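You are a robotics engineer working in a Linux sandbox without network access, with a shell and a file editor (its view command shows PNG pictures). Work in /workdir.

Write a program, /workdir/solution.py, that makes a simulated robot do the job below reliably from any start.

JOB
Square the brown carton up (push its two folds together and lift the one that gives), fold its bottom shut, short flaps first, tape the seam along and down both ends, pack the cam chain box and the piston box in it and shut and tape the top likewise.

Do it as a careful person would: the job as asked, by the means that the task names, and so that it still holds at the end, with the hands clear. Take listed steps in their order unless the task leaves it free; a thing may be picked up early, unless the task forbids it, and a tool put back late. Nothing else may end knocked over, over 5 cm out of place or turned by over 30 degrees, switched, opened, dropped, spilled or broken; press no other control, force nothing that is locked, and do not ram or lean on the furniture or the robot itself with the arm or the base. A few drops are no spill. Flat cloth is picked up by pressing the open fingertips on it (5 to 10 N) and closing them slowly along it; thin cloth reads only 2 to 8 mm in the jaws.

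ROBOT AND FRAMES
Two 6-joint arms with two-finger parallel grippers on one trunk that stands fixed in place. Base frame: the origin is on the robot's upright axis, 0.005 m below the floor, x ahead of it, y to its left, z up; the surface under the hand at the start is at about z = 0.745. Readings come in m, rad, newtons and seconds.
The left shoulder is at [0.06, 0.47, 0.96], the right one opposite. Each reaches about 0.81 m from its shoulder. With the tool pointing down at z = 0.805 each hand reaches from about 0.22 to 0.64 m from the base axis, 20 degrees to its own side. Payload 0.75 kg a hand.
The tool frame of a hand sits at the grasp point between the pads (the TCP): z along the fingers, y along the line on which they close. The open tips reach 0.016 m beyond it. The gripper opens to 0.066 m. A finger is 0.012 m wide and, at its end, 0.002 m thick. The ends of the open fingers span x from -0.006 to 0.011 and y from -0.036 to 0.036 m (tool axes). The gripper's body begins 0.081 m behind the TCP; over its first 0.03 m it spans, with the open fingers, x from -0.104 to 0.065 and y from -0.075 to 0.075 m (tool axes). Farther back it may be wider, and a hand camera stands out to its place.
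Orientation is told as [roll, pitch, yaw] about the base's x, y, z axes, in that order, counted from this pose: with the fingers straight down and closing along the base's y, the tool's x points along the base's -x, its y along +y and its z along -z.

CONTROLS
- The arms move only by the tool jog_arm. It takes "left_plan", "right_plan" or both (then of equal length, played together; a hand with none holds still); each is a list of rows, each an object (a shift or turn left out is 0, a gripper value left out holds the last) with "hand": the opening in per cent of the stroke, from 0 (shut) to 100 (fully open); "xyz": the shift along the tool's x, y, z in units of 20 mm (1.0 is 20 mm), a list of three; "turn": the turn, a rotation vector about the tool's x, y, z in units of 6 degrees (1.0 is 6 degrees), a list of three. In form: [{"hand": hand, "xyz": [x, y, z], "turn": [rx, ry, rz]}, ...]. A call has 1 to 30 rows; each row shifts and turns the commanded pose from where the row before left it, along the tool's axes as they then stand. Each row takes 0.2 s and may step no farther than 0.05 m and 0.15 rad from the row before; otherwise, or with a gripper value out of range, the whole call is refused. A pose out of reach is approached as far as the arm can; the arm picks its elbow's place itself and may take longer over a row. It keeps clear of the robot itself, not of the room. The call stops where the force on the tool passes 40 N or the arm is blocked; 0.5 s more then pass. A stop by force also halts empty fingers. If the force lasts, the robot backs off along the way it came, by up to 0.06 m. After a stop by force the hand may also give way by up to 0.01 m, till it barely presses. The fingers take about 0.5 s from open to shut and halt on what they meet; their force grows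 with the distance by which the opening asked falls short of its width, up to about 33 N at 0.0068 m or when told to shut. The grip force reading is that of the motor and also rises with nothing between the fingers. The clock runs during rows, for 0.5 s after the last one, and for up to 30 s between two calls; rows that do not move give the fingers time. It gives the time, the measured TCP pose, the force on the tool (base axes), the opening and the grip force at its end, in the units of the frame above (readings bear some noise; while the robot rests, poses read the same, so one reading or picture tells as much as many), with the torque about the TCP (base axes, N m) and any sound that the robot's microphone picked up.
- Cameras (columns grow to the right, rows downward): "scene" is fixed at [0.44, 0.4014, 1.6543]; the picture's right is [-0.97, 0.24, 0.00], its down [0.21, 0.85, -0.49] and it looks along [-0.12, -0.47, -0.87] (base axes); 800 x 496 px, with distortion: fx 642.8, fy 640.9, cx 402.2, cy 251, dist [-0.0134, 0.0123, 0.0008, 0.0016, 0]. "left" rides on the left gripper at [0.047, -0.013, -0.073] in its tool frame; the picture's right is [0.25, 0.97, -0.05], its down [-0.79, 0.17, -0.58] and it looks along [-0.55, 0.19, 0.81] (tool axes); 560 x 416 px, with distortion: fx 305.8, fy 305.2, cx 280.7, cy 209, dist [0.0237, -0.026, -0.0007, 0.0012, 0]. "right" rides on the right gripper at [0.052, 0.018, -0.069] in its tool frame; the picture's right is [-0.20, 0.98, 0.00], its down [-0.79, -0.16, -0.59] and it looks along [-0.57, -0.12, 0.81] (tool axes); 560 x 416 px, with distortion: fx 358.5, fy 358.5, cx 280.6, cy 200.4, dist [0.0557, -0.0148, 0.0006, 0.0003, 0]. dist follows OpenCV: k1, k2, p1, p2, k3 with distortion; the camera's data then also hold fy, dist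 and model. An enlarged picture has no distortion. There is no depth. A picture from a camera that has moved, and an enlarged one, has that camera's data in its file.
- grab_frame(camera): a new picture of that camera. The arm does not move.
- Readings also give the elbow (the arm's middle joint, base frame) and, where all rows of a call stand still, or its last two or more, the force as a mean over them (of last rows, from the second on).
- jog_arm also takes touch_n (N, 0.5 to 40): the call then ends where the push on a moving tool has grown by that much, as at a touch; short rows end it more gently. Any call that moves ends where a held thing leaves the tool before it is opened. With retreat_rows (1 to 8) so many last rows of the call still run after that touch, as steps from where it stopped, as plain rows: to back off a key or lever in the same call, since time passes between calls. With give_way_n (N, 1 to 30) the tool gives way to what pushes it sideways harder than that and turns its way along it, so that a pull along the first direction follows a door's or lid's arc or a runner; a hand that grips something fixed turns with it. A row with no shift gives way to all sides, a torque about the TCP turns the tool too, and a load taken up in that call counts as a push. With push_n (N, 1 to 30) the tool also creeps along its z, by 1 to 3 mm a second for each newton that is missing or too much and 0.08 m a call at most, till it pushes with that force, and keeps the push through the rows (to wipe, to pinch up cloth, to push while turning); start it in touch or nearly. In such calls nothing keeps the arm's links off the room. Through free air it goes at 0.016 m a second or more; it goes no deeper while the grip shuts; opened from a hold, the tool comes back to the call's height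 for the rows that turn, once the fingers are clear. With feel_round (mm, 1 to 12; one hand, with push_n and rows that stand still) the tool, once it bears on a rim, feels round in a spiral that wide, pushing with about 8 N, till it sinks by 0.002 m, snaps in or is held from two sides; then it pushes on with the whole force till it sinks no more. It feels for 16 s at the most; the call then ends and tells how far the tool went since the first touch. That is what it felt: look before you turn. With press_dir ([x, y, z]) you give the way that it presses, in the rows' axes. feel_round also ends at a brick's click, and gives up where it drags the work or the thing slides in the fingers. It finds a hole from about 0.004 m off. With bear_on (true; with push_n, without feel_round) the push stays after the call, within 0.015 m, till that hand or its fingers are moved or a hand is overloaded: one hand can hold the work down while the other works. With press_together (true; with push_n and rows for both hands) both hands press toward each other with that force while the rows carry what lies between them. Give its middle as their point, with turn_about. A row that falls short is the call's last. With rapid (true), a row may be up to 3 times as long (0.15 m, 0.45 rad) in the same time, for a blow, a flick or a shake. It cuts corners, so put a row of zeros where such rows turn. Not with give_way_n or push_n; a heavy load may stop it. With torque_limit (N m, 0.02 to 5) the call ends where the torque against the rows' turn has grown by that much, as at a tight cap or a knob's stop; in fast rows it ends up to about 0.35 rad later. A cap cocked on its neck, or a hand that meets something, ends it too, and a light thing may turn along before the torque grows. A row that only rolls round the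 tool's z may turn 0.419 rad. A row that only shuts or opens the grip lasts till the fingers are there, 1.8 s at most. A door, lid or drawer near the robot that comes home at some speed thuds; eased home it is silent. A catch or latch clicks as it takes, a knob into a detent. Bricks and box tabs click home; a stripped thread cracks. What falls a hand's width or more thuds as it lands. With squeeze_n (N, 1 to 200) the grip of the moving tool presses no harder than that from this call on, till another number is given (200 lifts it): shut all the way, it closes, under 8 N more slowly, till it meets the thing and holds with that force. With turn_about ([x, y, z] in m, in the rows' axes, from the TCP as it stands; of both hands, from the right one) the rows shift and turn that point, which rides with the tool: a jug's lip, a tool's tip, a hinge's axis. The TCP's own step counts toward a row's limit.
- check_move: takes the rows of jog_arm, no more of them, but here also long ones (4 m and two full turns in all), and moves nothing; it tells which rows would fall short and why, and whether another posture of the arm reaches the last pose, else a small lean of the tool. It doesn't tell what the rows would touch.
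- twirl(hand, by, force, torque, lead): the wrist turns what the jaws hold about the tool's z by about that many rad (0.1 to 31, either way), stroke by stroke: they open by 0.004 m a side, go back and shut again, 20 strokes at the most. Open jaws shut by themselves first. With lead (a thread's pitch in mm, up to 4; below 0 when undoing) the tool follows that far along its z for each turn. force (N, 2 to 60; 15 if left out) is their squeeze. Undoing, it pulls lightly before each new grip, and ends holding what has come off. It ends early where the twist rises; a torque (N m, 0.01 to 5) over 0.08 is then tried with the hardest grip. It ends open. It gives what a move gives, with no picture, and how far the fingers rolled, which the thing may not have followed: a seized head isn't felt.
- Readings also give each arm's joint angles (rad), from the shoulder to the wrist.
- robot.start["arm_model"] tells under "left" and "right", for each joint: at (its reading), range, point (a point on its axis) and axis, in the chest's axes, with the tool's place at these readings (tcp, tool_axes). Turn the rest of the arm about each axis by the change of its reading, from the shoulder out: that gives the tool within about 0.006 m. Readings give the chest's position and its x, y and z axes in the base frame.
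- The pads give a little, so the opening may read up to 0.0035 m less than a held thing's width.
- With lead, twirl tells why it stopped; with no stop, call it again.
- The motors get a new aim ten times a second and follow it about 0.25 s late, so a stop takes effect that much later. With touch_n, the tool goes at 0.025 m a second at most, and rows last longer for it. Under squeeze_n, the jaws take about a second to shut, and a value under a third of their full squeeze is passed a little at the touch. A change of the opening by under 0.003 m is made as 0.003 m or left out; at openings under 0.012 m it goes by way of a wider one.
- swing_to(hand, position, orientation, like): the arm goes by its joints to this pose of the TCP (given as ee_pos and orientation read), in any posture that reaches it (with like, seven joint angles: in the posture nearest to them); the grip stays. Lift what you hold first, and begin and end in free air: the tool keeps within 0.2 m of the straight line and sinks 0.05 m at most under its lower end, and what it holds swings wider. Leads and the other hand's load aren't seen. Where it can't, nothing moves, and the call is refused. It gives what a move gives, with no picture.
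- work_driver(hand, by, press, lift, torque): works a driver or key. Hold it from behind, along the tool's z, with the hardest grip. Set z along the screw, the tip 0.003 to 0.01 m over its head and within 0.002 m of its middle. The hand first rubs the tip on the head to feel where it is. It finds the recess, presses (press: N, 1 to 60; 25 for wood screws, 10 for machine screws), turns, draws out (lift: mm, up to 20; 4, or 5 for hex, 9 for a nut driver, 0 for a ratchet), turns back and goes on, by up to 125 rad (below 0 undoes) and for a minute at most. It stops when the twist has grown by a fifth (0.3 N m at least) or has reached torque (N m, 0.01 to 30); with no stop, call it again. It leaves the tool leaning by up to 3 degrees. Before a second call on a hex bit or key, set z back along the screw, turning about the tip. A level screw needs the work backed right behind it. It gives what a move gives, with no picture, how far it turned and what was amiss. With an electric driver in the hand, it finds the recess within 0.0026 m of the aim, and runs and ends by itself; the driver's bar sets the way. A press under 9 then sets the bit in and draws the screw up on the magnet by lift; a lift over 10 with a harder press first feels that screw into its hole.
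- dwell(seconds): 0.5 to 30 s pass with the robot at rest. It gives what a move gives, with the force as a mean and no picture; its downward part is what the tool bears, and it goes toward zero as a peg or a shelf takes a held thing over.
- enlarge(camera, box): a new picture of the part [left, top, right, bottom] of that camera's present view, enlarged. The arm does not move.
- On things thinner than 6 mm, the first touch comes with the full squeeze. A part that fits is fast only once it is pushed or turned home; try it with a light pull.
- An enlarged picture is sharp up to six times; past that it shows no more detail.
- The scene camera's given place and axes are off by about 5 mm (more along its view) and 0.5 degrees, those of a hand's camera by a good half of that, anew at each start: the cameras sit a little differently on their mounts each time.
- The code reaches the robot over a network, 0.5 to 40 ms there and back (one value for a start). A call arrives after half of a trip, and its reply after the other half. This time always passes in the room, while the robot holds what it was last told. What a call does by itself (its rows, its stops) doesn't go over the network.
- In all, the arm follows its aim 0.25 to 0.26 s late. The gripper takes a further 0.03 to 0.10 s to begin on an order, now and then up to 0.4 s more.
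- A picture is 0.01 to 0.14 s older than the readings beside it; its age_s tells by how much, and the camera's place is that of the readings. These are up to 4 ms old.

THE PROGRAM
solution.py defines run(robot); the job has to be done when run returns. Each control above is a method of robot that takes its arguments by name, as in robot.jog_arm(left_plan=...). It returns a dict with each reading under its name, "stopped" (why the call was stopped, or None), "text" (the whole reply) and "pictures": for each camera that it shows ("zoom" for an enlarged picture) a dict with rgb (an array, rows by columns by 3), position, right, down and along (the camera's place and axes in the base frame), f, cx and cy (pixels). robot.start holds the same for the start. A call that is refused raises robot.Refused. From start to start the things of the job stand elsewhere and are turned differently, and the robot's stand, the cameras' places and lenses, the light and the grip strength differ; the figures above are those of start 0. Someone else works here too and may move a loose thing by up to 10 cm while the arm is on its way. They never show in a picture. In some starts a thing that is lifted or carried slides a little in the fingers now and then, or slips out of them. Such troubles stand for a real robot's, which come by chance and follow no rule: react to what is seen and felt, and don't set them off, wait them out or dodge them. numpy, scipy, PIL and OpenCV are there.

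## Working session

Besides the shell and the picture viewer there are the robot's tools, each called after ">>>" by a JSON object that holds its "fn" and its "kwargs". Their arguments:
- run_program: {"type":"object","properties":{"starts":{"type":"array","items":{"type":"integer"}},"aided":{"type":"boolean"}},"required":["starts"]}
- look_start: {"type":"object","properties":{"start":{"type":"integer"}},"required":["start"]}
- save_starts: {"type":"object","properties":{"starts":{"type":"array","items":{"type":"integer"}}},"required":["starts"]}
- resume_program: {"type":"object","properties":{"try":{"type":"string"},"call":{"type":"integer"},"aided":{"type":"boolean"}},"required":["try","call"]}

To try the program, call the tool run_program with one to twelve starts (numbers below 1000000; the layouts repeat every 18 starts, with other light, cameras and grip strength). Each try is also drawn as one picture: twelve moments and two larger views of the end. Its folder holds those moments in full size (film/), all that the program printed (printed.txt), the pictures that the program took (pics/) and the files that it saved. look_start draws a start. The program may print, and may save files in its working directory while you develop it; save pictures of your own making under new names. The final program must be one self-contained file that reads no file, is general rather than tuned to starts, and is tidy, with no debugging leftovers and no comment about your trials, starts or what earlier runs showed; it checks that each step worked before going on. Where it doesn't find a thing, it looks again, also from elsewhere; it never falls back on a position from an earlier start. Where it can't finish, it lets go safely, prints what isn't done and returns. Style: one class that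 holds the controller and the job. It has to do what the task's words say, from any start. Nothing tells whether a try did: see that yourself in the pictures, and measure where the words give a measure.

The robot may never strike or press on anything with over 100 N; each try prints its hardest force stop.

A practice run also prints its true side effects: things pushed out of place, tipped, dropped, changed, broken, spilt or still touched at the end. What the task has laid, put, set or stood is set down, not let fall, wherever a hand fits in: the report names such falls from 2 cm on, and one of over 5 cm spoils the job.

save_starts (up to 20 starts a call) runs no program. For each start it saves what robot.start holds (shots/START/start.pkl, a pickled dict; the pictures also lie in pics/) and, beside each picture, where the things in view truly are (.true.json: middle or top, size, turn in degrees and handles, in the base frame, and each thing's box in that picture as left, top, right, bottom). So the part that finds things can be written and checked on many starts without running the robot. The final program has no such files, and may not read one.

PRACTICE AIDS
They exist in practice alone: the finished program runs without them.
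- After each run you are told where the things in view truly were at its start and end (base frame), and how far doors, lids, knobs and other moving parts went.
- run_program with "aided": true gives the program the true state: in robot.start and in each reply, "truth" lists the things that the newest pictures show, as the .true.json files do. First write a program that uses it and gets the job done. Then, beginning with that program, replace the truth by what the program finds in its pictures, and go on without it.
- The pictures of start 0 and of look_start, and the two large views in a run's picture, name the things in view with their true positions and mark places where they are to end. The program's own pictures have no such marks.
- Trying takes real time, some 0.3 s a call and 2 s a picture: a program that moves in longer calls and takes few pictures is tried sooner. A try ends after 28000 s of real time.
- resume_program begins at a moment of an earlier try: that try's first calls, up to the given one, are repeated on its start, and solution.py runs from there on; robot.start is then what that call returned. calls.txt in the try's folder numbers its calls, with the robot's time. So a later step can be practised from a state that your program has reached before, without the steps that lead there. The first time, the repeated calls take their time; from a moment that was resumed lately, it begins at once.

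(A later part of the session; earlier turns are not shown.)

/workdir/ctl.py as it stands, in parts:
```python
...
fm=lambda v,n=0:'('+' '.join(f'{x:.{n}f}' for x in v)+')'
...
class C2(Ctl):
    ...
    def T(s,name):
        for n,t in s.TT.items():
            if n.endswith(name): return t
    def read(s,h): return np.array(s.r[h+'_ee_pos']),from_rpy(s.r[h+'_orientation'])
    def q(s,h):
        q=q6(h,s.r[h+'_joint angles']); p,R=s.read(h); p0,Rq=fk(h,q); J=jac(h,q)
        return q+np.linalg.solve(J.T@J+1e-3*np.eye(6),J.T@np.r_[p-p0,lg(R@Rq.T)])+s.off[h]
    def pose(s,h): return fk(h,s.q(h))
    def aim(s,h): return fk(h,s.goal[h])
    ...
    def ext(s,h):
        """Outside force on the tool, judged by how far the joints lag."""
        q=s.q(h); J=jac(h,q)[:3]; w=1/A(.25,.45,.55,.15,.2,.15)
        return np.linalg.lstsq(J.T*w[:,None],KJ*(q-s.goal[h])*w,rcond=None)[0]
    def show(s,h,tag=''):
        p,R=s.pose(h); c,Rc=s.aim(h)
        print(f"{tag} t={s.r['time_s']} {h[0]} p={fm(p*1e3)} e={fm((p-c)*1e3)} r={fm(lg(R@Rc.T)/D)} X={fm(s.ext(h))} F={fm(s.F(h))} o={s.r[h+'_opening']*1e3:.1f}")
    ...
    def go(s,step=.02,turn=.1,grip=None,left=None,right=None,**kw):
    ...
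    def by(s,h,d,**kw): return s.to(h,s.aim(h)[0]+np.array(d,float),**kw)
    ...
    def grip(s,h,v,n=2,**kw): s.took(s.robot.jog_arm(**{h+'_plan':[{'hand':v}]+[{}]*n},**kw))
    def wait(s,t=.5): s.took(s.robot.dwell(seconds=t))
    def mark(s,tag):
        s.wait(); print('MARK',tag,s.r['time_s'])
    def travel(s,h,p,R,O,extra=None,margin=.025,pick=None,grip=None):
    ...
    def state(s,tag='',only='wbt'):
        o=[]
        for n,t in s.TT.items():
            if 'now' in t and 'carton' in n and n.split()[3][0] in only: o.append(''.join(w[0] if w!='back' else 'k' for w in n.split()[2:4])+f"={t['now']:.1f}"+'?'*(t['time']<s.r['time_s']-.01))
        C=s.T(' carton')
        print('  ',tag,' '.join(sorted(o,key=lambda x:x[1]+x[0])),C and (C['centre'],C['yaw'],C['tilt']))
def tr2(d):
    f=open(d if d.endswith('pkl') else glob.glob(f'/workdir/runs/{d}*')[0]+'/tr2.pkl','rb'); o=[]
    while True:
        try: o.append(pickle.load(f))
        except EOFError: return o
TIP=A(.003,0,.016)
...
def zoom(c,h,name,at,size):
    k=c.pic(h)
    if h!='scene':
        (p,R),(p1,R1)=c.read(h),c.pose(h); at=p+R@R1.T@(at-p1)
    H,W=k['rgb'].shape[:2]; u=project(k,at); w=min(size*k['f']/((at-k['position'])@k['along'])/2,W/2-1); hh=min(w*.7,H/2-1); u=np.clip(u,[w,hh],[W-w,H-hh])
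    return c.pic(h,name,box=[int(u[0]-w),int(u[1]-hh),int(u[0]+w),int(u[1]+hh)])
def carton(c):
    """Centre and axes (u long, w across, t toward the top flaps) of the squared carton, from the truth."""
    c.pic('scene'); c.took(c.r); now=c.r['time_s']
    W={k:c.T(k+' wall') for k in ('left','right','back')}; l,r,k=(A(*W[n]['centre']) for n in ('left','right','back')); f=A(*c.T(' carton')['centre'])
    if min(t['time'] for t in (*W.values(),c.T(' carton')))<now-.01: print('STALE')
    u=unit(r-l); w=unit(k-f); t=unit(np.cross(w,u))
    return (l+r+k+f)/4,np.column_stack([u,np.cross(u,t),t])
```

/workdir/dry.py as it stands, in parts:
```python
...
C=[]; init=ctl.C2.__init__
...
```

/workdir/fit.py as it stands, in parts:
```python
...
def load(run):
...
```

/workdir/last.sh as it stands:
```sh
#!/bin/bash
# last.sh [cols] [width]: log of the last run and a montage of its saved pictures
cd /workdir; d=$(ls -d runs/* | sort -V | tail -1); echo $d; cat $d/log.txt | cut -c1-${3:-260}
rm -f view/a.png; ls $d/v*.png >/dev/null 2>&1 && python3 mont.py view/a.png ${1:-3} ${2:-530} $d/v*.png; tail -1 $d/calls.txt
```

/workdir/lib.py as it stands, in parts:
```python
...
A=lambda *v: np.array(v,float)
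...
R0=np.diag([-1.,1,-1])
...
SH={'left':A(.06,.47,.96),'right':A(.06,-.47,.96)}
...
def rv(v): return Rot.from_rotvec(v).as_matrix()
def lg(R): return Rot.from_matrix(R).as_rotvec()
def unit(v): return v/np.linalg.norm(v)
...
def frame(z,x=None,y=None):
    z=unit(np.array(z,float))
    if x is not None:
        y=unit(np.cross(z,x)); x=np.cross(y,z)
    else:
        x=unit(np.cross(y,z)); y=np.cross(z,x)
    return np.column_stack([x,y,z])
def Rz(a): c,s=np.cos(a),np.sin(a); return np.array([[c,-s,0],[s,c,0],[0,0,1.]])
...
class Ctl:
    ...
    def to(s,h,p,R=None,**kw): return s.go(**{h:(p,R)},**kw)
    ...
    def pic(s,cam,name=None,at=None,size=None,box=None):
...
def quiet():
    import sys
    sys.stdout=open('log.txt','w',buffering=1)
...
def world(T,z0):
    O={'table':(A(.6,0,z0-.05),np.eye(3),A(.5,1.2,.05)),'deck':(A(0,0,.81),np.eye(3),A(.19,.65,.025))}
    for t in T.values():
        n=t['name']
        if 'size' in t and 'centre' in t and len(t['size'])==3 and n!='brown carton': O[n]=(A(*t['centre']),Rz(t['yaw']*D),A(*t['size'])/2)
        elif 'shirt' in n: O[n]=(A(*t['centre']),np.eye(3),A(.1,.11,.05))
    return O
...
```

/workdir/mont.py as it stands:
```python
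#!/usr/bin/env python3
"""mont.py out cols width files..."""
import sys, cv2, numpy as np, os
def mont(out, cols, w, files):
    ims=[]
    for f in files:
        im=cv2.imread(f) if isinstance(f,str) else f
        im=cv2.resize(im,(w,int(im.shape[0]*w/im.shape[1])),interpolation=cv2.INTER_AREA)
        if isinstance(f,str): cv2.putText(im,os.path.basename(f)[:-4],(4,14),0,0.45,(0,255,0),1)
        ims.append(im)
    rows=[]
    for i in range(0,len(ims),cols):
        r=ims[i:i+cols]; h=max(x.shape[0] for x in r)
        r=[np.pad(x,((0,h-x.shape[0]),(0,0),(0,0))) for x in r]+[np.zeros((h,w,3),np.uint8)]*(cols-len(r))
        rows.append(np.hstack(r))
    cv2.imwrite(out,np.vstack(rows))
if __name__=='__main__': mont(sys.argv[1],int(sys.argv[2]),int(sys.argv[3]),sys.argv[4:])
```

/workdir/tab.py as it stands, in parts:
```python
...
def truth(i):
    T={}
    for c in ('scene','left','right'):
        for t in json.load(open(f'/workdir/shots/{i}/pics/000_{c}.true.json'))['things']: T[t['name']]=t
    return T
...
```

```bash
cd /workdir && python3 - <<'E'
s=open('ctl.py').read()
s=s[:s.index('def carton(c)')]
s=s.replace("""        C=s.T(' carton')
        print('  ',tag,' '.join(sorted(o,key=lambda x:x[1]+x[0])),C and (C['centre'],C['yaw'],C['tilt']))""","""        m,R=carton(s)
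        print('  ',tag,' '.join(sorted([x for x in o if x[:2] not in ('kw','rw')],key=lambda x:x[1]+x[0])),fm(m*1e3),'u',fm(R[:,0],2),'t',fm(R[:,2],2))""")
s+='''def carton(c):
    """Centre and axes (u long, w across, t toward the top flaps) of the squared carton, from the truth."""
    L=c.T('left wall'); l,r=A(*L['centre']),A(*c.T('right wall')['centre']); u=unit(r-l); t=-unit(A(*L['axis']))
    if min(L['time'],c.T('right wall')['time'])<c.r['time_s']-.01: print('STALE',end=' ')
    return (l+r)/2,np.column_stack([u,np.cross(t,u),t])
'''
open('ctl.py','w').write(s)
from ctl import *
for k,t in tr2('032')[-1][0]['TT'].items():
    if 'bottom' in k or 'wall' in k or 'inside' in k: print({a:b for a,b in t.items() if a in('name','centre','axis','pivot','handles','top','size')})
E
cat > solution.py <<'E'
import sys; sys.path.insert(0,'/workdir')
from ctl import *
def run(robot):
    quiet()
    c=C2(robot); z0=c.T('box')['foot_top_z'][0]; sg={'left':1,'right':-1}
    m,Rc=carton(c); O=world(c.TT,z0); O['carton']=(m,Rc,A(.135,.09,.14))
    def hinges():
        return {h:(A(*c.T(h+' bottom flap')['pivot']),unit(np.cross(c.T(h+' bottom flap')['axis'],Z))) for h in SH}
    def P(h,a,r=.05):
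        p,n=H[h]; t=np.interp(a,[0,130],[35,65])*D; R=frame(n*np.cos(t)-Z*np.sin(t),x=Z); a=a*D
        return p+r*(Z*np.cos(a)+n*np.sin(a))+.004*(Z*np.sin(a)-n*np.cos(a))-R@TIP,R
    H=hinges()
    for h in SH: c.travel(h,*P(h,-30,.06),O,pick=lambda q:-q[4],grip=40)
    c.mark('ready'); c.state()
    for a0,a,t in ((0,45,0),(0,90,0),(20,90,20),(30,130,0),(50,130,20)):
        c.go(**{h:[P(h,x) for x in np.linspace(a0,a,8)] for h in SH},step=.007)
        if t: c.wait(t)
        c.state(f'held {a} {t}','wb')
        if not t: c.pic('scene','s',at=m+.05*Z,size=.6)
        c.go(**{h:[P(h,x) for x in np.linspace(a,a0,8)] for h in SH},step=.007); c.state('free','wb'); c.wait(5); c.state('free','wb'); H=hinges()
    c.go(**{h:(c.aim(h)[0]+.06*Z+sg[h]*.08*Y,None) for h in SH})
    c.pic('scene','s',at=m+.05*Z,size=.6); c.wait(20); c.mark('e'); c.state()
E
python3 dry.py 032 109
```

```text
{'name': 'brown carton inside', 'top': [0.343, -0.012, 0.928], 'size': [0.228, 0.158]}
{'name': 'brown carton left wall', 'centre': [0.303, 0.121, 0.884], 'axis': [0.0, 0.0, 1.0], 'pivot': [0.38, 0.158, 0.884]}
{'name': 'brown carton left bottom flap', 'centre': [0.304, 0.12, 0.974], 'handles': [[0.328, 0.132, 1.008]], 'axis': [0.89, 0.45, 0.0], 'pivot': [0.303, 0.121, 0.931]}
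{'name': 'brown carton front bottom flap', 'centre': [0.26, -0.035, 0.978], 'handles': [[0.249, 0.003, 1.012]], 'axis': [-0.27, 0.96, 0.0], 'pivot': [0.259, -0.035, 0.934]}
{'name': 'brown carton back wall', 'centre': [0.414, 0.043, 0.884], 'axis': [0.0, 0.0, 1.0], 'pivot': [0.445, -0.073, 0.884]}
{'name': 'brown carton back bottom flap', 'centre': [0.414, 0.043, 0.978], 'handles': [[0.425, 0.005, 1.012]], 'axis': [0.27, -0.96, 0.0], 'pivot': [0.414, 0.043, 0.934]}
{'name': 'brown carton right wall', 'centre': [0.37, -0.113, 0.884], 'axis': [0.0, 0.0, 1.0], 'pivot': [0.293, -0.15, 0.884]}
{'name': 'brown carton right bottom flap', 'centre': [0.37, -0.113, 0.974], 'handles': [[0.346, -0.126, 1.008]], 'axis': [-0.89, -0.45, 0.0], 'pivot': [0.37, -0.113, 0.931]}
dry ok
```

>>> {"fn": "resume_program", "kwargs": {"try": "032_start14", "call": 109, "aided": true}}

```text
start 14: the program crashed; ended at 200 s after 15 calls; force stops 1, the hardest at 40 N; side effects: parts carton left bottom is still touched; parts carton front bottom is still touched; picture: runs/033_start14/film.png
truly, at the start (base frame, m): brown carton middle [0.39, -0.14, 0.749], turned -87.0 degrees; cam chain box middle [0.37, 0.198, 0.761], turned -102.0 degrees; brown carton inside top [0.346, -0.142, 0.836], turned -87.0 degrees; piston box middle [0.479, 0.224, 0.773], turned -32.0 degrees; brown carton left wall middle [0.389, -0.105, 0.756], turned to 2.0 degrees (shut 90.0, open 0.0); brown carton left bottom flap middle [0.299, -0.109, 0.756], turned to 0.0 degrees (shut 90.0, open 0.0); brown carton front bottom flap middle [0.297, -0.145, 0.749], turned to 0.0 degrees (shut 90.0, open 0.0); brown carton left top flap middle [0.479, -0.101, 0.756], turned to 0.0 degrees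 (shut 90.0, open 0.0); brown carton front top flap middle [0.484, -0.136, 0.749], turned to 0.0 degrees (shut 90.0, open 0.0); brown carton back wall middle [0.398, -0.31, 0.759], turned to 178.0 degrees (shut 90.0, open 0.0); brown carton back bottom flap middle [0.305, -0.314, 0.759], turned to 0.0 degrees (shut 90.0, open 0.0); brown carton back top flap middle [0.492, -0.306, 0.759], turned to 0.0 degrees (shut 90.0, open 0.0); brown carton right wall middle [0.4, -0.345, 0.752], turned to 2.0 degrees (shut 90.0, open 0.0); brown carton right bottom flap middle [0.31, -0.349, 0.752], turned to -0.0 degrees (shut 90.0, open 0.0); brown carton right top flap middle [0.49, -0.341, 0.752], turned to -0.0 degrees (shut 90.0, open 0.0); red tape gun middle [0.438, -0.503, 0.776], turned -14.0 degrees
truly, at the end (base frame, m): brown carton middle [0.266, 0.052, 0.887], turned -136.0 degrees; cam chain box middle [0.267, 0.4, 0.761], turned -90.0 degrees; brown carton inside top [0.324, -0.012, 0.932], turned -136.0 degrees; piston box middle [0.396, 0.398, 0.773], turned -90.0 degrees; brown carton left bottom flap middle [0.423, 0.086, 0.985], turned to 0.7 degrees (shut 90.0, open 0.0); brown carton right bottom flap middle [0.249, -0.081, 0.972], turned to 1.3 degrees (shut 90.0, open 0.0); brown carton left wall middle [0.427, 0.09, 0.895], turned to 104.0 degrees (shut 90.0, open 0.0); brown carton front bottom flap middle [0.262, 0.05, 0.981], turned to -1.5 degrees (shut 90.0, open 0.0); brown carton back bottom flap middle [0.409, -0.045, 0.983], turned to -1.2 degrees (shut 90.0, open 0.0); brown carton right wall middle [0.252, -0.079, 0.882], turned to 104.0 degrees (shut 90.0, open 0.0); brown carton back wall middle [0.413, -0.041, 0.89], turned to 76.0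 degrees (shut 90.0, open 0.0); brown carton left top flap middle [0.431, 0.092, 0.805], turned to 0.9 degrees (shut 90.0, open 0.0); brown carton right top flap middle [0.255, -0.076, 0.792], turned to -0.1 degrees (shut 90.0, open 0.0); brown carton front top flap middle [0.27, 0.056, 0.793], turned to -0.3 degrees (shut 90.0, open 0.0); brown carton back top flap middle [0.416, -0.037, 0.796], turned to 0.8 degrees (shut 90.0, open 0.0); red tape gun middle [0.438, -0.503, 0.776], turned -14.0 degrees
truly, parts that move: brown carton left wall turns from 90 (shut) to 0 (open) degrees: 2 at the start, 2 to 135 on the way, 104 at the end; brown carton left bottom flap turns from 90 (shut) to 0 (open) degrees: 0 at the start, -0.9 to 3.7 on the way, 0.7 at the end; brown carton front bottom flap turns from 90 (shut) to 0 (open) degrees: 0 at the start, -2.1 to 0.5 on the way, -1.5 at the end; brown carton left top flap turns from 90 (shut) to 0 (open) degrees: 0 at the start, 0 to 1.1 on the way, 0.9 at the end; brown carton front top flap turns from 90 (shut) to 0 (open) degrees: 0 at the start, -0.3 to 0.8 on the way, -0.3 at the end; brown carton back wall turns from 90 (shut) to 0 (open) degrees: 178 at the start, 45 to 178 on the way, 76 at the end; brown carton back bottom flap turns from 90 (shut) to 0 (open) degrees: 0 at the start, -1.5 to 0 on the way, -1.2 at the end; brown carton back top flap turns from 90 (shut) to 0 (open) degrees: 0 at the start, 0 to 1.1 on the way, 0.8 at the end
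Traceback (most recent call last):
  File "solution.py", line 16, in run
    c.go(**{h:[P(h,x) for x in np.linspace(a0,a,8)] for h in SH},step=.007)
    ~~~~^^^^^^^^^^^^^^^^^^^^^^^^^^^^^^^^^^^^^^^^^^^^^^^^^^^^^^^^^^^^^^^^^^^
  File "/workdir/ctl.py", line 94, in go
    for t in np.arange(1,n+1)/n: Q[h].append(s.solve(h,cur[h][0]+(tg[h][0]-cur[h][0])*t,rv(w*t)@cur[h][1],Q[h][-1]))
                                             ~~~~~~~^^^^^^^^^^^^^^^^^^^^^^^^^^^^^^^^^^^^^^^^^^^^^^^^^^^^^^^^^^^^^^^
  File "/workdir/ctl.py", line 82, in solve
    if not S: raise Stop(f'unreachable {h} {p}')
              ^^^^^^^^^^^^^^^^^^^^^^^^^^^^^^^^^^
ctl.Stop: unreachable right [ 0.2586 -0.0899  0.9857]
```

```bash
cd /workdir && ./last.sh 4 400
```

```text
runs/033_start14
state from /workdir/runs/032_start14/tr2.pkl
MARK ready 173.0
    fb=0.5 kb=-0.0 lb=1.1 rb=0.0 ft=0.8? kt=1.1 lt=1.3? rt=-0.0 lw=101.1 (336 4 884) u (0.28 -0.96 0.00) t (-0.00 -0.00 -1.00)
   held 45 0 fb=-1.5 kb=-1.5 lb=3.7 rb=4.1 lw=135.0 (338 6 884) u (-0.37 -0.93 0.00) t (-0.00 -0.00 -1.00)
   free fb=-1.4 kb=-1.4 lb=0.9 rb=0.9 lw=104.7 (334 4 884) u (-0.28 -0.96 0.00) t (-0.00 -0.00 -1.00)
   free fb=-1.4 kb=-1.4 lb=0.9 rb=0.9 lw=104.5 (334 4 884) u (-0.28 -0.96 0.00) t (-0.00 -0.00 -1.00)
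STOP stopped in row 26 (left hand): the force on the tool passed its limit at 40 N; the commanded pose is now the measured one
   held 90 0 fb=-2.1 kb=-0.5 lb=-0.9 rb=3.3 lw=135.0 (360 7 885) u (-0.86 -0.51 -0.00) t (0.01 -0.00 -1.00)
   free fb=-1.5 kb=-1.2 lb=0.7 rb=1.3 lw=104.0 (340 5 889) u (-0.72 -0.69 -0.05) t (0.04 0.03 -1.00)
   free fb=-1.5 kb=-1.2 lb=0.7 rb=1.3 lw=104.0 (340 5 889) u (-0.72 -0.69 -0.05) t (0.04 0.03 -1.00)
124 200.4 s dwell
```

View /workdir/view/a.png

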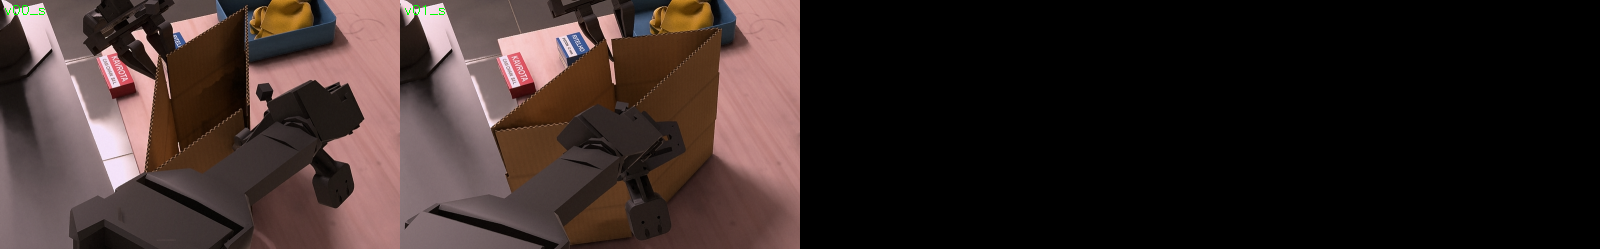

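```bash
cd /workdir
cat > solution.py <<'E'
import sys; sys.path.insert(0,'/workdir')
from ctl import *
def run(robot):
    quiet()
    c=C2(robot); z0=c.T('box')['foot_top_z'][0]; sg={'left':1,'right':-1}
    C=c.T(' carton'); u=Rz(C['yaw']*D)@X; v=np.cross(Z,u); o=A(*C['centre']); o[2]=z0
    m=o+.0885*Z; O=world(c.TT,z0); O['carton']=(m,np.c_[u,v,Z],A(.125,.14,.09))
    Rl=frame(u*.6-Z*.8,x=-v)
    def B(th,d): return (o-.06*u+.17*(u*np.cos(th*D)+Z*np.sin(th*D))+(.007-d)*Z-Rl@TIP,Rl)
    c.travel('left',*B(94,-.04),O); c.to('left',*B(94,.005),step=.008); c.show('left','top')
    c.by('right',-.06*c.aim('right')[1][:,2],step=.01); c.state('right off','w')
    R={h:rv(-u*90*D)@frame(sg[h]*u,x=-Z) for h in SH}
    P=lambda h,m,d,a=0:(m-sg[h]*u*(.1235+d)-rv(-u*a*D)@R[h]@TIP,rv(-u*a*D)@R[h])
    c.go(left=[B(t,.004) for t in (105,115,125,134)],step=.008); c.state('over','w')
    m=m+.01*Z
    c.travel('right',*P('right',m,.04),O,pick=lambda q:-q[4],grip=100); c.to('right',*P('right',m,.003)); c.state('over','w')
    c.go(left=[B(t,.003) for t in (125,115,105,92)],step=.008); c.state('back','w')
    c.by('left',.04*Z,step=.008); c.state('free','w')
    c.travel('left',*P('left',m,.06),O,pick=lambda q:-q[4],grip=100)
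    c.mark('ready'); c.state()
    c.go(**{h:P(h,m,-.008) for h in SH},step=.006)
    for h in SH: c.show(h,'clamp')
    c.state(); c.go(**{h:P(h,m+.09*Z,-.008) for h in SH},step=.01); c.state('up','w')
    c.go(**{h:P(h,m+.09*Z,-.008,90) for h in SH},turn=.08); c.state('turned','w'); c.pic('scene','s')
    m=o+.138*Z+.02*v; c.go(**{h:P(h,m,-.008,90) for h in SH},step=.006); c.state('down'); c.mark('down')
    c.go(**{h:P(h,m,.025,90) for h in SH},step=.006); c.state('free'); c.mark('standing')
    m,_=carton(c)
    def F(h,a,r=.055):
        n=sg[h]*u; p=m-.1215*n+.047*Z; t=np.interp(a,[0,130],[35,65])*D; R=frame(n*np.cos(t)-Z*np.sin(t),x=Z); a=a*D
        return p+r*(Z*np.cos(a)+n*np.sin(a))+.002*(Z*np.sin(a)-n*np.cos(a))-R@TIP,R
    c.go(**{h:F(h,-25,.06) for h in SH})
    for a0,a,t in ((0,20,0),(0,45,0),(0,90,0),(20,90,20),(30,130,0),(50,130,20)):
        ok=c.go(**{h:[F(h,x) for x in np.linspace(a0,a,8)] for h in SH},step=.007)
        if t: c.wait(t)
        c.state(f'held {a} {t} {fm(c.ext("left"),1)} {fm(c.ext("right"),1)}','wb')
        if not t and a>20: c.pic('scene','s',at=m+.05*Z,size=.6)
        ok=ok and c.T('left bottom flap')['now']>a-30
        c.go(**{h:[F(h,x) for x in np.linspace(a,a0,8)] for h in SH},step=.007); c.state('free','wb')
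        if not ok: break
    c.go(**{h:(c.aim(h)[0]+.06*Z+sg[h]*.08*Y,None) for h in SH})
    c.wait(20); c.mark('e'); c.state()
E
python3 dry.py 022 86
```

```text
dry ok
```

>>> {"fn": "resume_program", "kwargs": {"try": "022_start14", "call": 86, "aided": true}}

```text
start 14: the program ran to its end; ended at 260 s after 43 calls; force stops 0; side effects: none; picture: runs/034_start14/film.png
truly, at the start (base frame, m): brown carton middle [0.39, -0.14, 0.749], turned -87.0 degrees; cam chain box middle [0.37, 0.198, 0.761], turned -102.0 degrees; brown carton inside top [0.346, -0.142, 0.836], turned -87.0 degrees; piston box middle [0.479, 0.224, 0.773], turned -32.0 degrees; brown carton left wall middle [0.389, -0.105, 0.756], turned to 2.0 degrees (shut 90.0, open 0.0); brown carton left bottom flap middle [0.299, -0.109, 0.756], turned to 0.0 degrees (shut 90.0, open 0.0); brown carton front bottom flap middle [0.297, -0.145, 0.749], turned to 0.0 degrees (shut 90.0, open 0.0); brown carton left top flap middle [0.479, -0.101, 0.756], turned to 0.0 degrees (shut 90.0, open 0.0); brown carton front top flap middle [0.484, -0.136, 0.749], turned to 0.0 degrees (shut 90.0, open 0.0); brown carton back wall middle [0.398, -0.31, 0.759], turned to 178.0 degrees (shut 90.0, open 0.0); brown carton back bottom flap middle [0.305, -0.314, 0.759], turned to 0.0 degrees (shut 90.0, open 0.0); brown carton back top flap middle [0.492, -0.306, 0.759], turned to 0.0 degrees (shut 90.0, open 0.0); brown carton right wall middle [0.4, -0.345, 0.752], turned to 2.0 degrees (shut 90.0, open 0.0); brown carton right bottom flap middle [0.31, -0.349, 0.752], turned to -0.0 degrees (shut 90.0, open 0.0); brown carton right top flap middle [0.49, -0.341, 0.752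], turned to -0.0 degrees (shut 90.0, open 0.0); red tape gun middle [0.438, -0.503, 0.776], turned -14.0 degrees
truly, at the end (base frame, m): brown carton middle [0.294, -0.001, 0.884], turned -85.0 degrees; cam chain box middle [0.267, 0.4, 0.761], turned -90.0 degrees; brown carton inside top [0.381, 0.007, 0.928], turned -85.0 degrees; piston box middle [0.396, 0.398, 0.773], turned -90.0 degrees; brown carton left bottom flap middle [0.373, 0.083, 0.94], turned to 77.3 degrees (shut 90.0, open 0.0); brown carton right bottom flap middle [0.389, -0.076, 0.938], turned to 79.4 degrees (shut 90.0, open 0.0); brown carton right wall middle [0.391, -0.118, 0.884], turned to 87.7 degrees (shut 90.0, open 0.0); brown carton left wall middle [0.371, 0.125, 0.884], turned to 87.7 degrees (shut 90.0, open 0.0); brown carton front bottom flap middle [0.294, -0.001, 0.978], turned to 0.0 degrees (shut 90.0, open 0.0); brown carton back bottom flap middle [0.468, 0.007, 0.978], turned to -0.1 degrees (shut 90.0, open 0.0); brown carton right top flap middle [0.391, -0.118, 0.794], turned to 0.0 degrees (shut 90.0, open 0.0); brown carton back wall middle [0.468, 0.007, 0.884], turned to 92.3 degrees (shut 90.0, open 0.0); brown carton left top flap middle [0.371, 0.125, 0.794], turned to 0.0 degrees (shut 90.0, open 0.0); brown carton front top flap middle [0.295, -0.001, 0.79], turned to 0.8 degrees (shut 90.0, open 0.0); brown carton back top flap middle [0.467, 0.007, 0.79], turned to 0.7 degrees (shut 90.0, open 0.0); red tape gun middle [0.438, -0.503, 0.776], turned -14.0 degrees
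truly, parts that move: brown carton left wall turns from 90 (shut) to 0 (open) degrees: 2 at the start, 2 to 135 on the way, 87.7 at the end; brown carton left bottom flap turns from 90 (shut) to 0 (open) degrees: 0 at the start, 0 to 127.7 on the way, 77.3 at the end; brown carton front bottom flap turns from 90 (shut) to 0 (open) degrees: 0 at the start, 0 to 0.2 on the way, 0 at the end; brown carton left top flap turns from 90 (shut) to 0 (open) degrees: 0 at the start, 0 to 0 on the way, 0 at the end; brown carton front top flap turns from 90 (shut) to 0 (open) degrees: 0 at the start, -2.5 to 1.3 on the way, 0.8 at the end; brown carton back wall turns from 90 (shut) to 0 (open) degrees: 178 at the start, 45 to 178 on the way, 92.3 at the end; brown carton back bottom flap turns from 90 (shut) to 0 (open) degrees: 0 at the start, -0.1 to 0 on the way, -0.1 at the end; brown carton back top flap turns from 90 (shut) to 0 (open) degrees: 0 at the start, 0 to 2.8 on the way, 0.7 at the end
```

```bash
cd /workdir && ./last.sh 4 400
```

```text
runs/034_start14
state from /workdir/runs/022_start14/tr2.pkl
top t=106.7 l p=(366 80 938) e=(0 -2 6) r=(-1 -0 0) X=(0 -1 2) F=(3 1 13) o=0.0
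   right off lw=88.7 (366 -1 836) u (0.04 -1.00 0.00) t (1.00 0.04 -0.00)
   over lw=135.0 (367 48 813) u (0.04 -1.00 0.04) t (1.00 0.04 -0.00)
   over lw=135.0 (367 48 814) u (0.04 -1.00 0.05) t (1.00 0.04 -0.00)
   back lw=107.0 (370 6 832) u (0.07 -1.00 0.00) t (1.00 0.07 -0.00)
   free lw=107.0 (370 6 832) u (0.07 -1.00 0.00) t (1.00 0.07 -0.00)
MARK ready 138.3
    fb=0.2 kb=0.0 lb=0.0 rb=0.0 ft=0.2? kt=0.0 lt=0.0? rt=0.0 lw=107.0 (370 8 832) u (0.07 -1.00 0.00) t (1.00 0.07 -0.00)
clamp t=141.3 l p=(372 143 845) e=(9 10 -0) r=(-0 0 2) X=(-1 13 2) F=(-11 24 10) o=65.8
clamp t=141.3 r p=(385 -139 846) e=(8 -9 1) r=(0 0 -2) X=(0 -9 1) F=(-10 -19 9) o=65.9
    fb=0.2 kb=0.0 lb=0.0 rb=0.0 ft=0.2? kt=0.0 lt=0.0? rt=0.0 lw=90.1 (379 3 836) u (0.06 -1.00 0.00) t (1.00 0.06 -0.00)
   up lw=91.1 (379 2 924) u (0.06 -1.00 -0.02) t (1.00 0.06 -0.00)
   turned lw=87.8 (362 -1 926) u (0.06 -1.00 -0.01) t (-0.01 0.01 -1.00)
   down fb=0.2 kb=0.0 lb=0.0 rb=0.0 ft=-2.4 kt=2.7 lt=0.0 rt=0.0 lw=87.9 (384 1 884) u (0.06 -1.00 0.00) t (-0.00 -0.00 -1.00)
MARK down 151.8
   free fb=0.2 kb=0.0 lb=0.0 rb=0.0 ft=-0.6 kt=1.1 lt=0.0 rt=0.0 lw=88.1 (381 2 884) u (0.07 -1.00 0.00) t (-0.00 -0.00 -1.00)
MARK standing 154.5
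   held 20 0 (0.1 3.0 0.4) (1.7 -1.1 -0.1) fb=0.2 kb=0.0 lb=21.0 rb=20.5 lw=88.1 (382 3 884) u (0.08 -1.00 0.00) t (-0.00 -0.00 -1.00)
   free fb=0.2 kb=0.0 lb=7.0 rb=6.8 lw=88.2 (382 3 884) u (0.08 -1.00 0.00) t (-0.00 -0.00 -1.00)
   held 45 0 (-0.3 2.9 0.4) (0.9 -1.7 0.3) fb=0.2 kb=0.0 lb=44.7 rb=44.2 lw=88.2 (382 3 884) u (0.08 -1.00 0.00) t (-0.00 -0.00 -1.00)
   free fb=0.2 kb=0.0 lb=20.3 rb=20.1 lw=88.2 (380 3 884) u (0.08 -1.00 0.00) t (-0.00 -0.00 -1.00)
   held 90 0 (-1.0 3.2 2.7) (1.2 0.3 1.6) fb=0.2 kb=0.0 lb=88.3 rb=90.7 lw=87.9 (381 3 884) u (0.08 -1.00 0.00) t (-0.00 -0.00 -1.00)
   free fb=0.2 kb=0.0 lb=44.3 rb=45.7 lw=87.9 (380 3 884) u (0.08 -1.00 0.00) t (-0.00 -0.00 -1.00)
   held 90 20 (-0.8 2.2 1.8) (1.0 0.4 1.1) fb=0.2 kb=0.0 lb=89.5 rb=91.2 lw=87.9 (381 3 884) u (0.08 -1.00 0.00) t (-0.00 -0.00 -1.00)
   free fb=0.2 kb=0.0 lb=52.9 rb=54.0 lw=87.9 (380 3 884) u (0.08 -1.00 0.00) t (-0.00 -0.00 -1.00)
   held 130 0 (-0.7 -0.1 2.6) (-0.6 1.5 1.9) fb=0.1 kb=-0.0 lb=126.0 rb=128.9 lw=87.7 (381 4 884) u (0.08 -1.00 0.00) t (-0.00 -0.00 -1.00)
   free fb=0.1 kb=-0.0 lb=65.7 rb=67.3 lw=87.7 (381 4 884) u (0.08 -1.00 0.00) t (-0.00 -0.00 -1.00)
   held 130 20 (-1.0 -0.5 1.6) (-0.5 1.4 1.3) fb=0.0 kb=-0.1 lb=127.7 rb=130.9 lw=87.7 (381 4 884) u (0.08 -1.00 0.00) t (-0.00 -0.00 -1.00)
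   free fb=0.0 kb=-0.1 lb=77.3 rb=79.4 lw=87.7 (381 4 884) u (0.08 -1.00 0.00) t (-0.00 -0.00 -1.00)
MARK e 260.1
    fb=0.0 kb=-0.1 lb=77.3 rb=79.4 ft=0.8 kt=0.7 lt=0.0 rt=0.0 lw=87.7 (381 4 884) u (0.08 -1.00 0.00) t (-0.00 -0.00 -1.00)
129 260.1 s dwell
```

View /workdir/view/a.png

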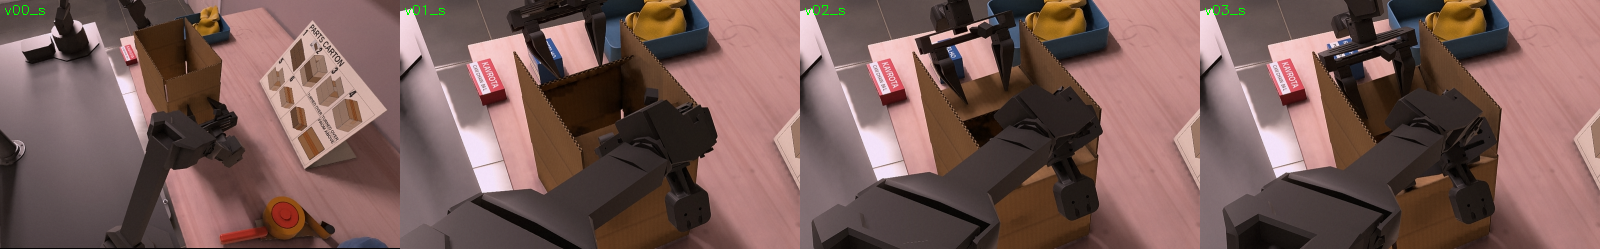

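```bash
cd /workdir
cat >> ctl.py <<'E'
ROLLER=A(.141,-.05,0)
def grasp(c):
    G=c.T('gun'); p,R=c.pose('right'); g=(A(*G['centre'])-p)@R; d=g-(A(*G['handles'][0])-p)@R; x=unit(d*A(1,0,1))
    print('   grasp',fm(g*1e3),round(np.arctan2(x[2],-x[0])/D,1),round(d[1]*1e3,1),'STALE'*(G['time']<c.r['time_s']-.01))
    return g,np.column_stack([x,Y,np.cross(x,Y)])
def gunR(d,b): return frame(np.cross(Z,d),x=-Z*np.cos(b*D)-d*np.sin(b*D))
def gunballs(g,Rg): return np.array([[*(g+Rg@A(*b[:3])),b[3]] for b in ((.0365,.009,0,.06),(.135,-.045,0,.032),(.09,-.03,0,.035),(-.14,-.0175,0,.025),(-.1,-.0175,0,.025))])
E
cat > solution.py <<'E'
import sys; sys.path.insert(0,'/workdir')
from ctl import *
def run(robot):
    quiet()
    c=C2(robot); z0=c.T('box')['foot_top_z'][0]; sg={'left':1,'right':-1}
    m,Rc=carton(c); u=Rc[:,0]; v=np.cross(Z,u); O=world(c.TT,z0); O['carton']=(m,Rc,A(.125,.09,.14)); del O[c.T('gun')['name']]
    def F(h,a,r=.06):
        n=-sg[h]*v; p=m-.087*n+.05*Z; R=frame(sg[h]*u*.6+n*.3-Z*.75,x=Z); a=a*D
        return p+r*(Z*np.cos(a)+n*np.sin(a))+.004*(Z*np.sin(a)-n*np.cos(a))-R@TIP,R
    for h in SH: c.travel(h,*F(h,-35,.07),O,pick=lambda q:-q[4],grip=0)
    c.go(**{h:[F(h,x) for x in np.linspace(-10,88,8)] for h in SH},step=.007); c.wait(10); c.state('held')
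    c.go(**{h:[F(h,x) for x in np.linspace(88,20,5)] for h in SH},step=.01); c.state('free'); c.pic('scene','s',at=m+.05*Z,size=.6)
    c.go(**{h:(c.aim(h)[0]+.07*Z+sg[h]*.05*Y,None) for h in SH})
    h='right'; G=c.T('gun'); Rw=Rz(G['yaw']*D); g=A(*G['centre']); R=Rw@R0; p=g+Rw@A(-.048,-.0175,-.004)
    c.travel(h,p+.08*Z,R,O,pick=lambda q:-q[4],grip=80); c.to(h,p); c.grip(h,0,4,squeeze_n=200); c.pic(h); c.wait(); g0,Rg=grasp(c)
    k=A(.146,-.058,-.029); tip=g+Rw@k; R1=gunR(-X,30)@Rg.T; w=lg(R1@R.T); kt=R.T@(tip-p)
    c.go(right=[(tip+A(-.1,.08,0)*t+.002*Z-rv(w*t)@R@kt,rv(w*t)@R) for t in np.linspace(.1,1,10)]); grasp(c)
    c.load[h]=(.26,g0+Rg@A(.02,0,0)); c.by(h,.06*Z); g0,Rg=grasp(c); c.pic(h,'r'); c.mark('gun')
    m,Rc=carton(c); u=Rc[:,0]; ro=g0+Rg@ROLLER
    def at(s,z,b):
        R=gunR(-u,b)@Rg.T; return (m-u*s+(.0535+z)*Z-R@ro,R)
    c.travel(h,*at(-.17,-.055,-5),O,extra=gunballs(g0,Rg),pick=lambda q:abs(q[3])+abs(q[5])); g0,Rg=grasp(c); ro=g0+Rg@ROLLER; print(c.goal[h]/D)
    Rl=frame(u-Z,x=Z); L=lambda z:(m-u*.07+(.0535+z)*Z-Rl@TIP,Rl)
    c.to('left',*L(.1),grip={'left':100}); c.to('left',*L(-.008),step=.006); c.show('left'); c.state('hold'); c.mark('hold')
    def rel(tag):
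        p,R=c.pose(h); print(tag,'roller',fm((p+R@ro-m-.0535*Z)@np.c_[-u,v,Z]*1e3),'X',fm(c.ext(h)),'F',fm(c.F(h)),'L',fm(c.ext('left')),[t for t in c.r['truth'] if 'tape' in t['name'] and 'gun' not in t['name']]); c.state(); grasp(c)
        zoom(c,'left','l',m+u*.1+.04*Z,.25); c.pic('scene','s',at=m+u*.1+.04*Z,size=.4)
    c.to(h,*at(-.126,-.055,-5),step=.005); rel('wall')
    c.to(h,*at(-.126,-.0,-5),step=.005); rel('wall top')
    c.go(right=[at(-.1235,.003,0),at(-.05,.003,10)],step=.005); rel('top'); c.mark('top')
    c.to(h,*at(-.02,.04,10),step=.005); rel('lifted'); print(c.r['text']); c.mark('e')
E
python3 dry.py 034 129
```

```text
state from /workdir/runs/034_start14/tr2.pkl
  File "/workdir/solution.py", line 10, in run
  File "/workdir/ctl.py", line 111, in travel
ctl.Stop: unreachable left [0.5158 0.0262 0.999 ]
```

```bash
cd /workdir && cat > solution.py <<'E'
import sys; sys.path.insert(0,'/workdir')
from ctl import *
def run(robot):
    quiet()
    c=C2(robot); z0=c.T('box')['foot_top_z'][0]; sg={'left':1,'right':-1}; h='right'
    m,Rc=carton(c); u=Rc[:,0]; v=np.cross(Z,u); O=world(c.TT,z0); O['carton']=(m,Rc,A(.125,.09,.14)); del O[c.T('gun')['name']]
    R=frame(-Z-.4*u,x=-u); p=m-.087*v+.125*Z
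    c.travel(h,p+.06*Z,R,O,pick=lambda q:-q[4]); c.to(h,p); c.grip(h,0,4); c.show(h,'pinch'); m1=A(.39,-.03,m[2]+.002)
    c.go(right=[(m+(m1-m)*t+Rz(t*55*D)@(p-m),Rz(t*55*D)@R) for t in np.linspace(0,1,8)],turn=.05); c.state('yawed'); c.grip(h,100); c.by(h,.06*Z); c.state()
    m,Rc=carton(c); u=Rc[:,0]; v=np.cross(Z,u); O['carton']=(m,Rc,A(.125,.09,.14))
    def F(h,a,r=.06):
        n=-sg[h]*v; p=m-.087*n+.05*Z; R=frame(n*.75-Z*.65,x=Z); a=a*D
        return p+r*(Z*np.cos(a)+n*np.sin(a))+.003*(Z*np.sin(a)-n*np.cos(a))-R@TIP,R
    for h in SH: c.travel(h,*F(h,-35,.07),O,pick=lambda q:-q[4])
    c.go(**{h:[F(h,x) for x in np.linspace(-10,90,8)] for h in SH},step=.007); c.wait(10); c.state('held'); c.mark('long')
    c.go(**{h:[F(h,x) for x in np.linspace(88,20,5)] for h in SH},step=.01); c.state('free'); c.pic('scene','s',at=m+.05*Z,size=.6)
    c.go(**{h:(c.aim(h)[0]+.07*Z+sg[h]*.05*Y,None) for h in SH})
    h='right'; G=c.T('gun'); Rw=Rz(G['yaw']*D); g=A(*G['centre']); R=Rw@R0; p=g+Rw@A(-.048,-.0175,-.004)
    c.travel(h,p+.08*Z,R,O,pick=lambda q:-q[4],grip=80); c.to(h,p); c.grip(h,0,4,squeeze_n=200); c.pic(h); c.wait(); g0,Rg=grasp(c); g0=R.T@(g-p); Rg=R0
    k=A(.146,-.058,-.029); tip=g+Rw@k; R1=gunR(-X,30)@Rg.T; w=lg(R1@R.T); kt=R.T@(tip-p)
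    c.go(right=[(tip+A(-.1,.08,0)*t+.002*Z-rv(w*t)@R@kt,rv(w*t)@R) for t in np.linspace(.1,1,10)]); grasp(c)
    c.load[h]=(.26,g0+Rg@A(.02,0,0)); c.by(h,.06*Z); grasp(c); c.pic(h,'r'); c.mark('gun')
    ro=g0+Rg@ROLLER
    def at(s,z,b):
        R=gunR(-u,b)@Rg.T; return (m-u*s+(.0535+z)*Z-R@ro,R)
    if 'dry' in os.getcwd(): m=m1; u=Rz(55*D)@u
    else: m,Rc=carton(c); u=Rc[:,0]
    c.travel(h,*at(-.17,-.055,-5),O,extra=gunballs(g0,Rg),pick=lambda q:-q[4]); print(c.goal[h]/D)
    if 'dry' not in os.getcwd(): g0,Rg=grasp(c); ro=g0+Rg@ROLLER
    Rl=frame(u-Z,x=Z); L=lambda z:(m-u*.07+(.0535+z)*Z-Rl@TIP,Rl)
    c.to('left',*L(.1)); c.to('left',*L(-.008),step=.006); c.show('left'); c.state('hold'); c.mark('hold')
    def rel(tag):
        p,R=c.pose(h); print(tag,'roller',fm((p+R@ro-m-.0535*Z)@np.c_[-u,v,Z]*1e3),'X',fm(c.ext(h)),'F',fm(c.F(h)),'L',fm(c.ext('left')),[t for t in c.r['truth'] if 'tape' in t['name'] and 'gun' not in t['name']]); c.state(); grasp(c)
        zoom(c,'left','l',m+u*.1+.04*Z,.25); zoom(c,h,'r',m+u*.125+.02*Z,.2); c.pic('scene','s',at=m+u*.1+.04*Z,size=.4)
    c.to(h,*at(-.126,-.055,-5),step=.005); rel('wall')
    c.to(h,*at(-.126,-.0,-5),step=.005); rel('wall top')
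    c.go(right=[at(-.1235,.003,0),at(-.05,.003,10)],step=.005); rel('top'); c.mark('top')
    c.to(h,*at(-.02,.04,10),step=.005); rel('lifted'); c.mark('e')
E
python3 dry.py 034 129
```

```text
    fb=0.0 kb=-0.1 lb=77.3 rb=79.4 ft=0.8 kt=0.7 lt=0.0 rt=0.0 lw=87.7 (381 4 884) u (0.08 -1.00 0.00) t (-0.00 -0.00 -1.00)
  File "/workdir/solution.py", line 14, in run
  File "/workdir/ctl.py", line 111, in travel
ctl.Stop: unreachable left [0.5242 0.0153 0.9978]
```

```bash
cd /workdir && python3 - <<'E'
s=open('solution.py').read()
s=s.replace("    m,Rc=carton(c); u=Rc[:,0]; v=np.cross(Z,u); O['carton']=(m,Rc","    m,Rc=(m1,Rz(55*D)@Rc) if 'dry' in os.getcwd() else carton(c); u=Rc[:,0]; v=np.cross(Z,u); O['carton']=(m,Rc")
s=s.replace("""    if 'dry' in os.getcwd(): m=m1; u=Rz(55*D)@u
    else: m,Rc""","    if 'dry' not in os.getcwd(): m,Rc")
open('solution.py','w').write(s)
E
python3 dry.py 034 129
```

```text
[ 20.918   25.3701  91.5075 119.3596  45.9508  56.024 ]
  File "/workdir/solution.py", line 30, in run
  File "/workdir/lib.py", line 113, in to
  File "/workdir/ctl.py", line 94, in go
  File "/workdir/ctl.py", line 84, in solve
ctl.Stop: wrist flips left [0.3465 0.0321 1.0544] [-0.9533  0.0868  1.6842 -0.1052  0.5682 -3.0161] [-1.014   0.0901  1.6825 -3.0325 -0.5716 -0.1642]
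```

```bash
cd /workdir && python3 - <<'E'
s=open('solution.py').read()
s=s.replace("Rl=frame(u-Z,x=Z)","Rl=frame(u-1.3*Z,x=-Z)").replace("c.to('left',*L(.1));","O['carton']=(m,Rc,A(.125,.09,.115)); c.travel('left',*L(.1),O,pick=lambda q:-q[4]);")
open('solution.py','w').write(s)
E
python3 dry.py 034 129
```

```text
dry ok
```

>>> {"fn": "resume_program", "kwargs": {"try": "034_start14", "call": 129, "aided": true}}

```text
start 14: the program ran to its end; ended at 367 s after 58 calls; force stops 1, the hardest at 40 N; side effects: carton gun is still touched; picture: runs/035_start14/film.png
truly, at the start (base frame, m): brown carton middle [0.39, -0.14, 0.749], turned -87.0 degrees; cam chain box middle [0.37, 0.198, 0.761], turned -102.0 degrees; brown carton inside top [0.346, -0.142, 0.836], turned -87.0 degrees; piston box middle [0.479, 0.224, 0.773], turned -32.0 degrees; brown carton left wall middle [0.389, -0.105, 0.756], turned to 2.0 degrees (shut 90.0, open 0.0); brown carton left bottom flap middle [0.299, -0.109, 0.756], turned to 0.0 degrees (shut 90.0, open 0.0); brown carton front bottom flap middle [0.297, -0.145, 0.749], turned to 0.0 degrees (shut 90.0, open 0.0); brown carton left top flap middle [0.479, -0.101, 0.756], turned to 0.0 degrees (shut 90.0, open 0.0); brown carton front top flap middle [0.484, -0.136, 0.749], turned to 0.0 degrees (shut 90.0, open 0.0); brown carton back wall middle [0.398, -0.31, 0.759], turned to 178.0 degrees (shut 90.0, open 0.0); brown carton back bottom flap middle [0.305, -0.314, 0.759], turned to 0.0 degrees (shut 90.0, open 0.0); brown carton back top flap middle [0.492, -0.306, 0.759], turned to 0.0 degrees (shut 90.0, open 0.0); brown carton right wall middle [0.4, -0.345, 0.752], turned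 to 2.0 degrees (shut 90.0, open 0.0); brown carton right bottom flap middle [0.31, -0.349, 0.752], turned to -0.0 degrees (shut 90.0, open 0.0); brown carton right top flap middle [0.49, -0.341, 0.752], turned to -0.0 degrees (shut 90.0, open 0.0); red tape gun middle [0.438, -0.503, 0.776], turned -14.0 degrees
truly, at the end (base frame, m): brown carton middle [0.366, -0.059, 0.884], turned -30.0 degrees; cam chain box middle [0.267, 0.4, 0.761], turned -90.0 degrees; piston box middle [0.396, 0.398, 0.773], turned -90.0 degrees; brown carton back bottom flap middle [0.454, 0.09, 0.977], turned to 1.4 degrees (shut 90.0, open 0.0); red tape gun middle [0.458, -0.014, 1.138], turned -23.0 degrees; brown carton left bottom flap middle [0.342, 0.056, 0.94], turned to 77.2 degrees (shut 90.0, open 0.0); brown carton back wall middle [0.455, 0.091, 0.884], turned to 90.4 degrees (shut 90.0, open 0.0); brown carton right bottom flap middle [0.479, -0.024, 0.938], turned to 79.4 degrees (shut 90.0, open 0.0); brown carton front bottom flap middle [0.367, -0.058, 0.978], turned to 1.4 degrees (shut 90.0, open 0.0); brown carton back top flap middle [0.453, 0.088, 0.79], turned to 4.4 degrees (shut 90.0, open 0.0); brown carton right wall middle [0.516, -0.046, 0.884], turned to 89.6 degrees (shut 90.0, open 0.0); brown carton left top flap middle [0.306, 0.078, 0.794], turned to 0.0 degrees (shut 90.0, open 0.0); brown carton front top flap middle [0.366, -0.059, 0.79], turned to -0.1 degrees (shut 90.0, open 0.0); brown carton right top flap middle [0.515, -0.046, 0.794], turned to 0.0 degrees (shut 90.0, open 0.0); blue towel tub middle [0.64, 0.424, 0.775], turned -94.0 degrees
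truly, parts that move: brown carton left wall turns from 90 (shut) to 0 (open) degrees: 2 at the start, 2 to 135 on the way, 89.6 at the end; brown carton left bottom flap turns from 90 (shut) to 0 (open) degrees: 0 at the start, 0 to 127.7 on the way, 77.2 at the end; brown carton front bottom flap turns from 90 (shut) to 0 (open) degrees: 0 at the start, -0.8 to 10.3 on the way, 1.4 at the end; brown carton left top flap turns from 90 (shut) to 0 (open) degrees: 0 at the start, 0 to 0 on the way, 0 at the end; brown carton front top flap turns from 90 (shut) to 0 (open) degrees: 0 at the start, -0.1 to 0 on the way, -0.1 at the end; brown carton back wall turns from 90 (shut) to 0 (open) degrees: 178 at the start, 45 to 178 on the way, 90.4 at the end; brown carton back bottom flap turns from 90 (shut) to 0 (open) degrees: 0 at the start, -0.1 to 10.3 on the way, 1.4 at the end; brown carton back top flap turns from 90 (shut) to 0 (open) degrees: 0 at the start, 0 to 5.8 on the way, 4.4 at the end
```

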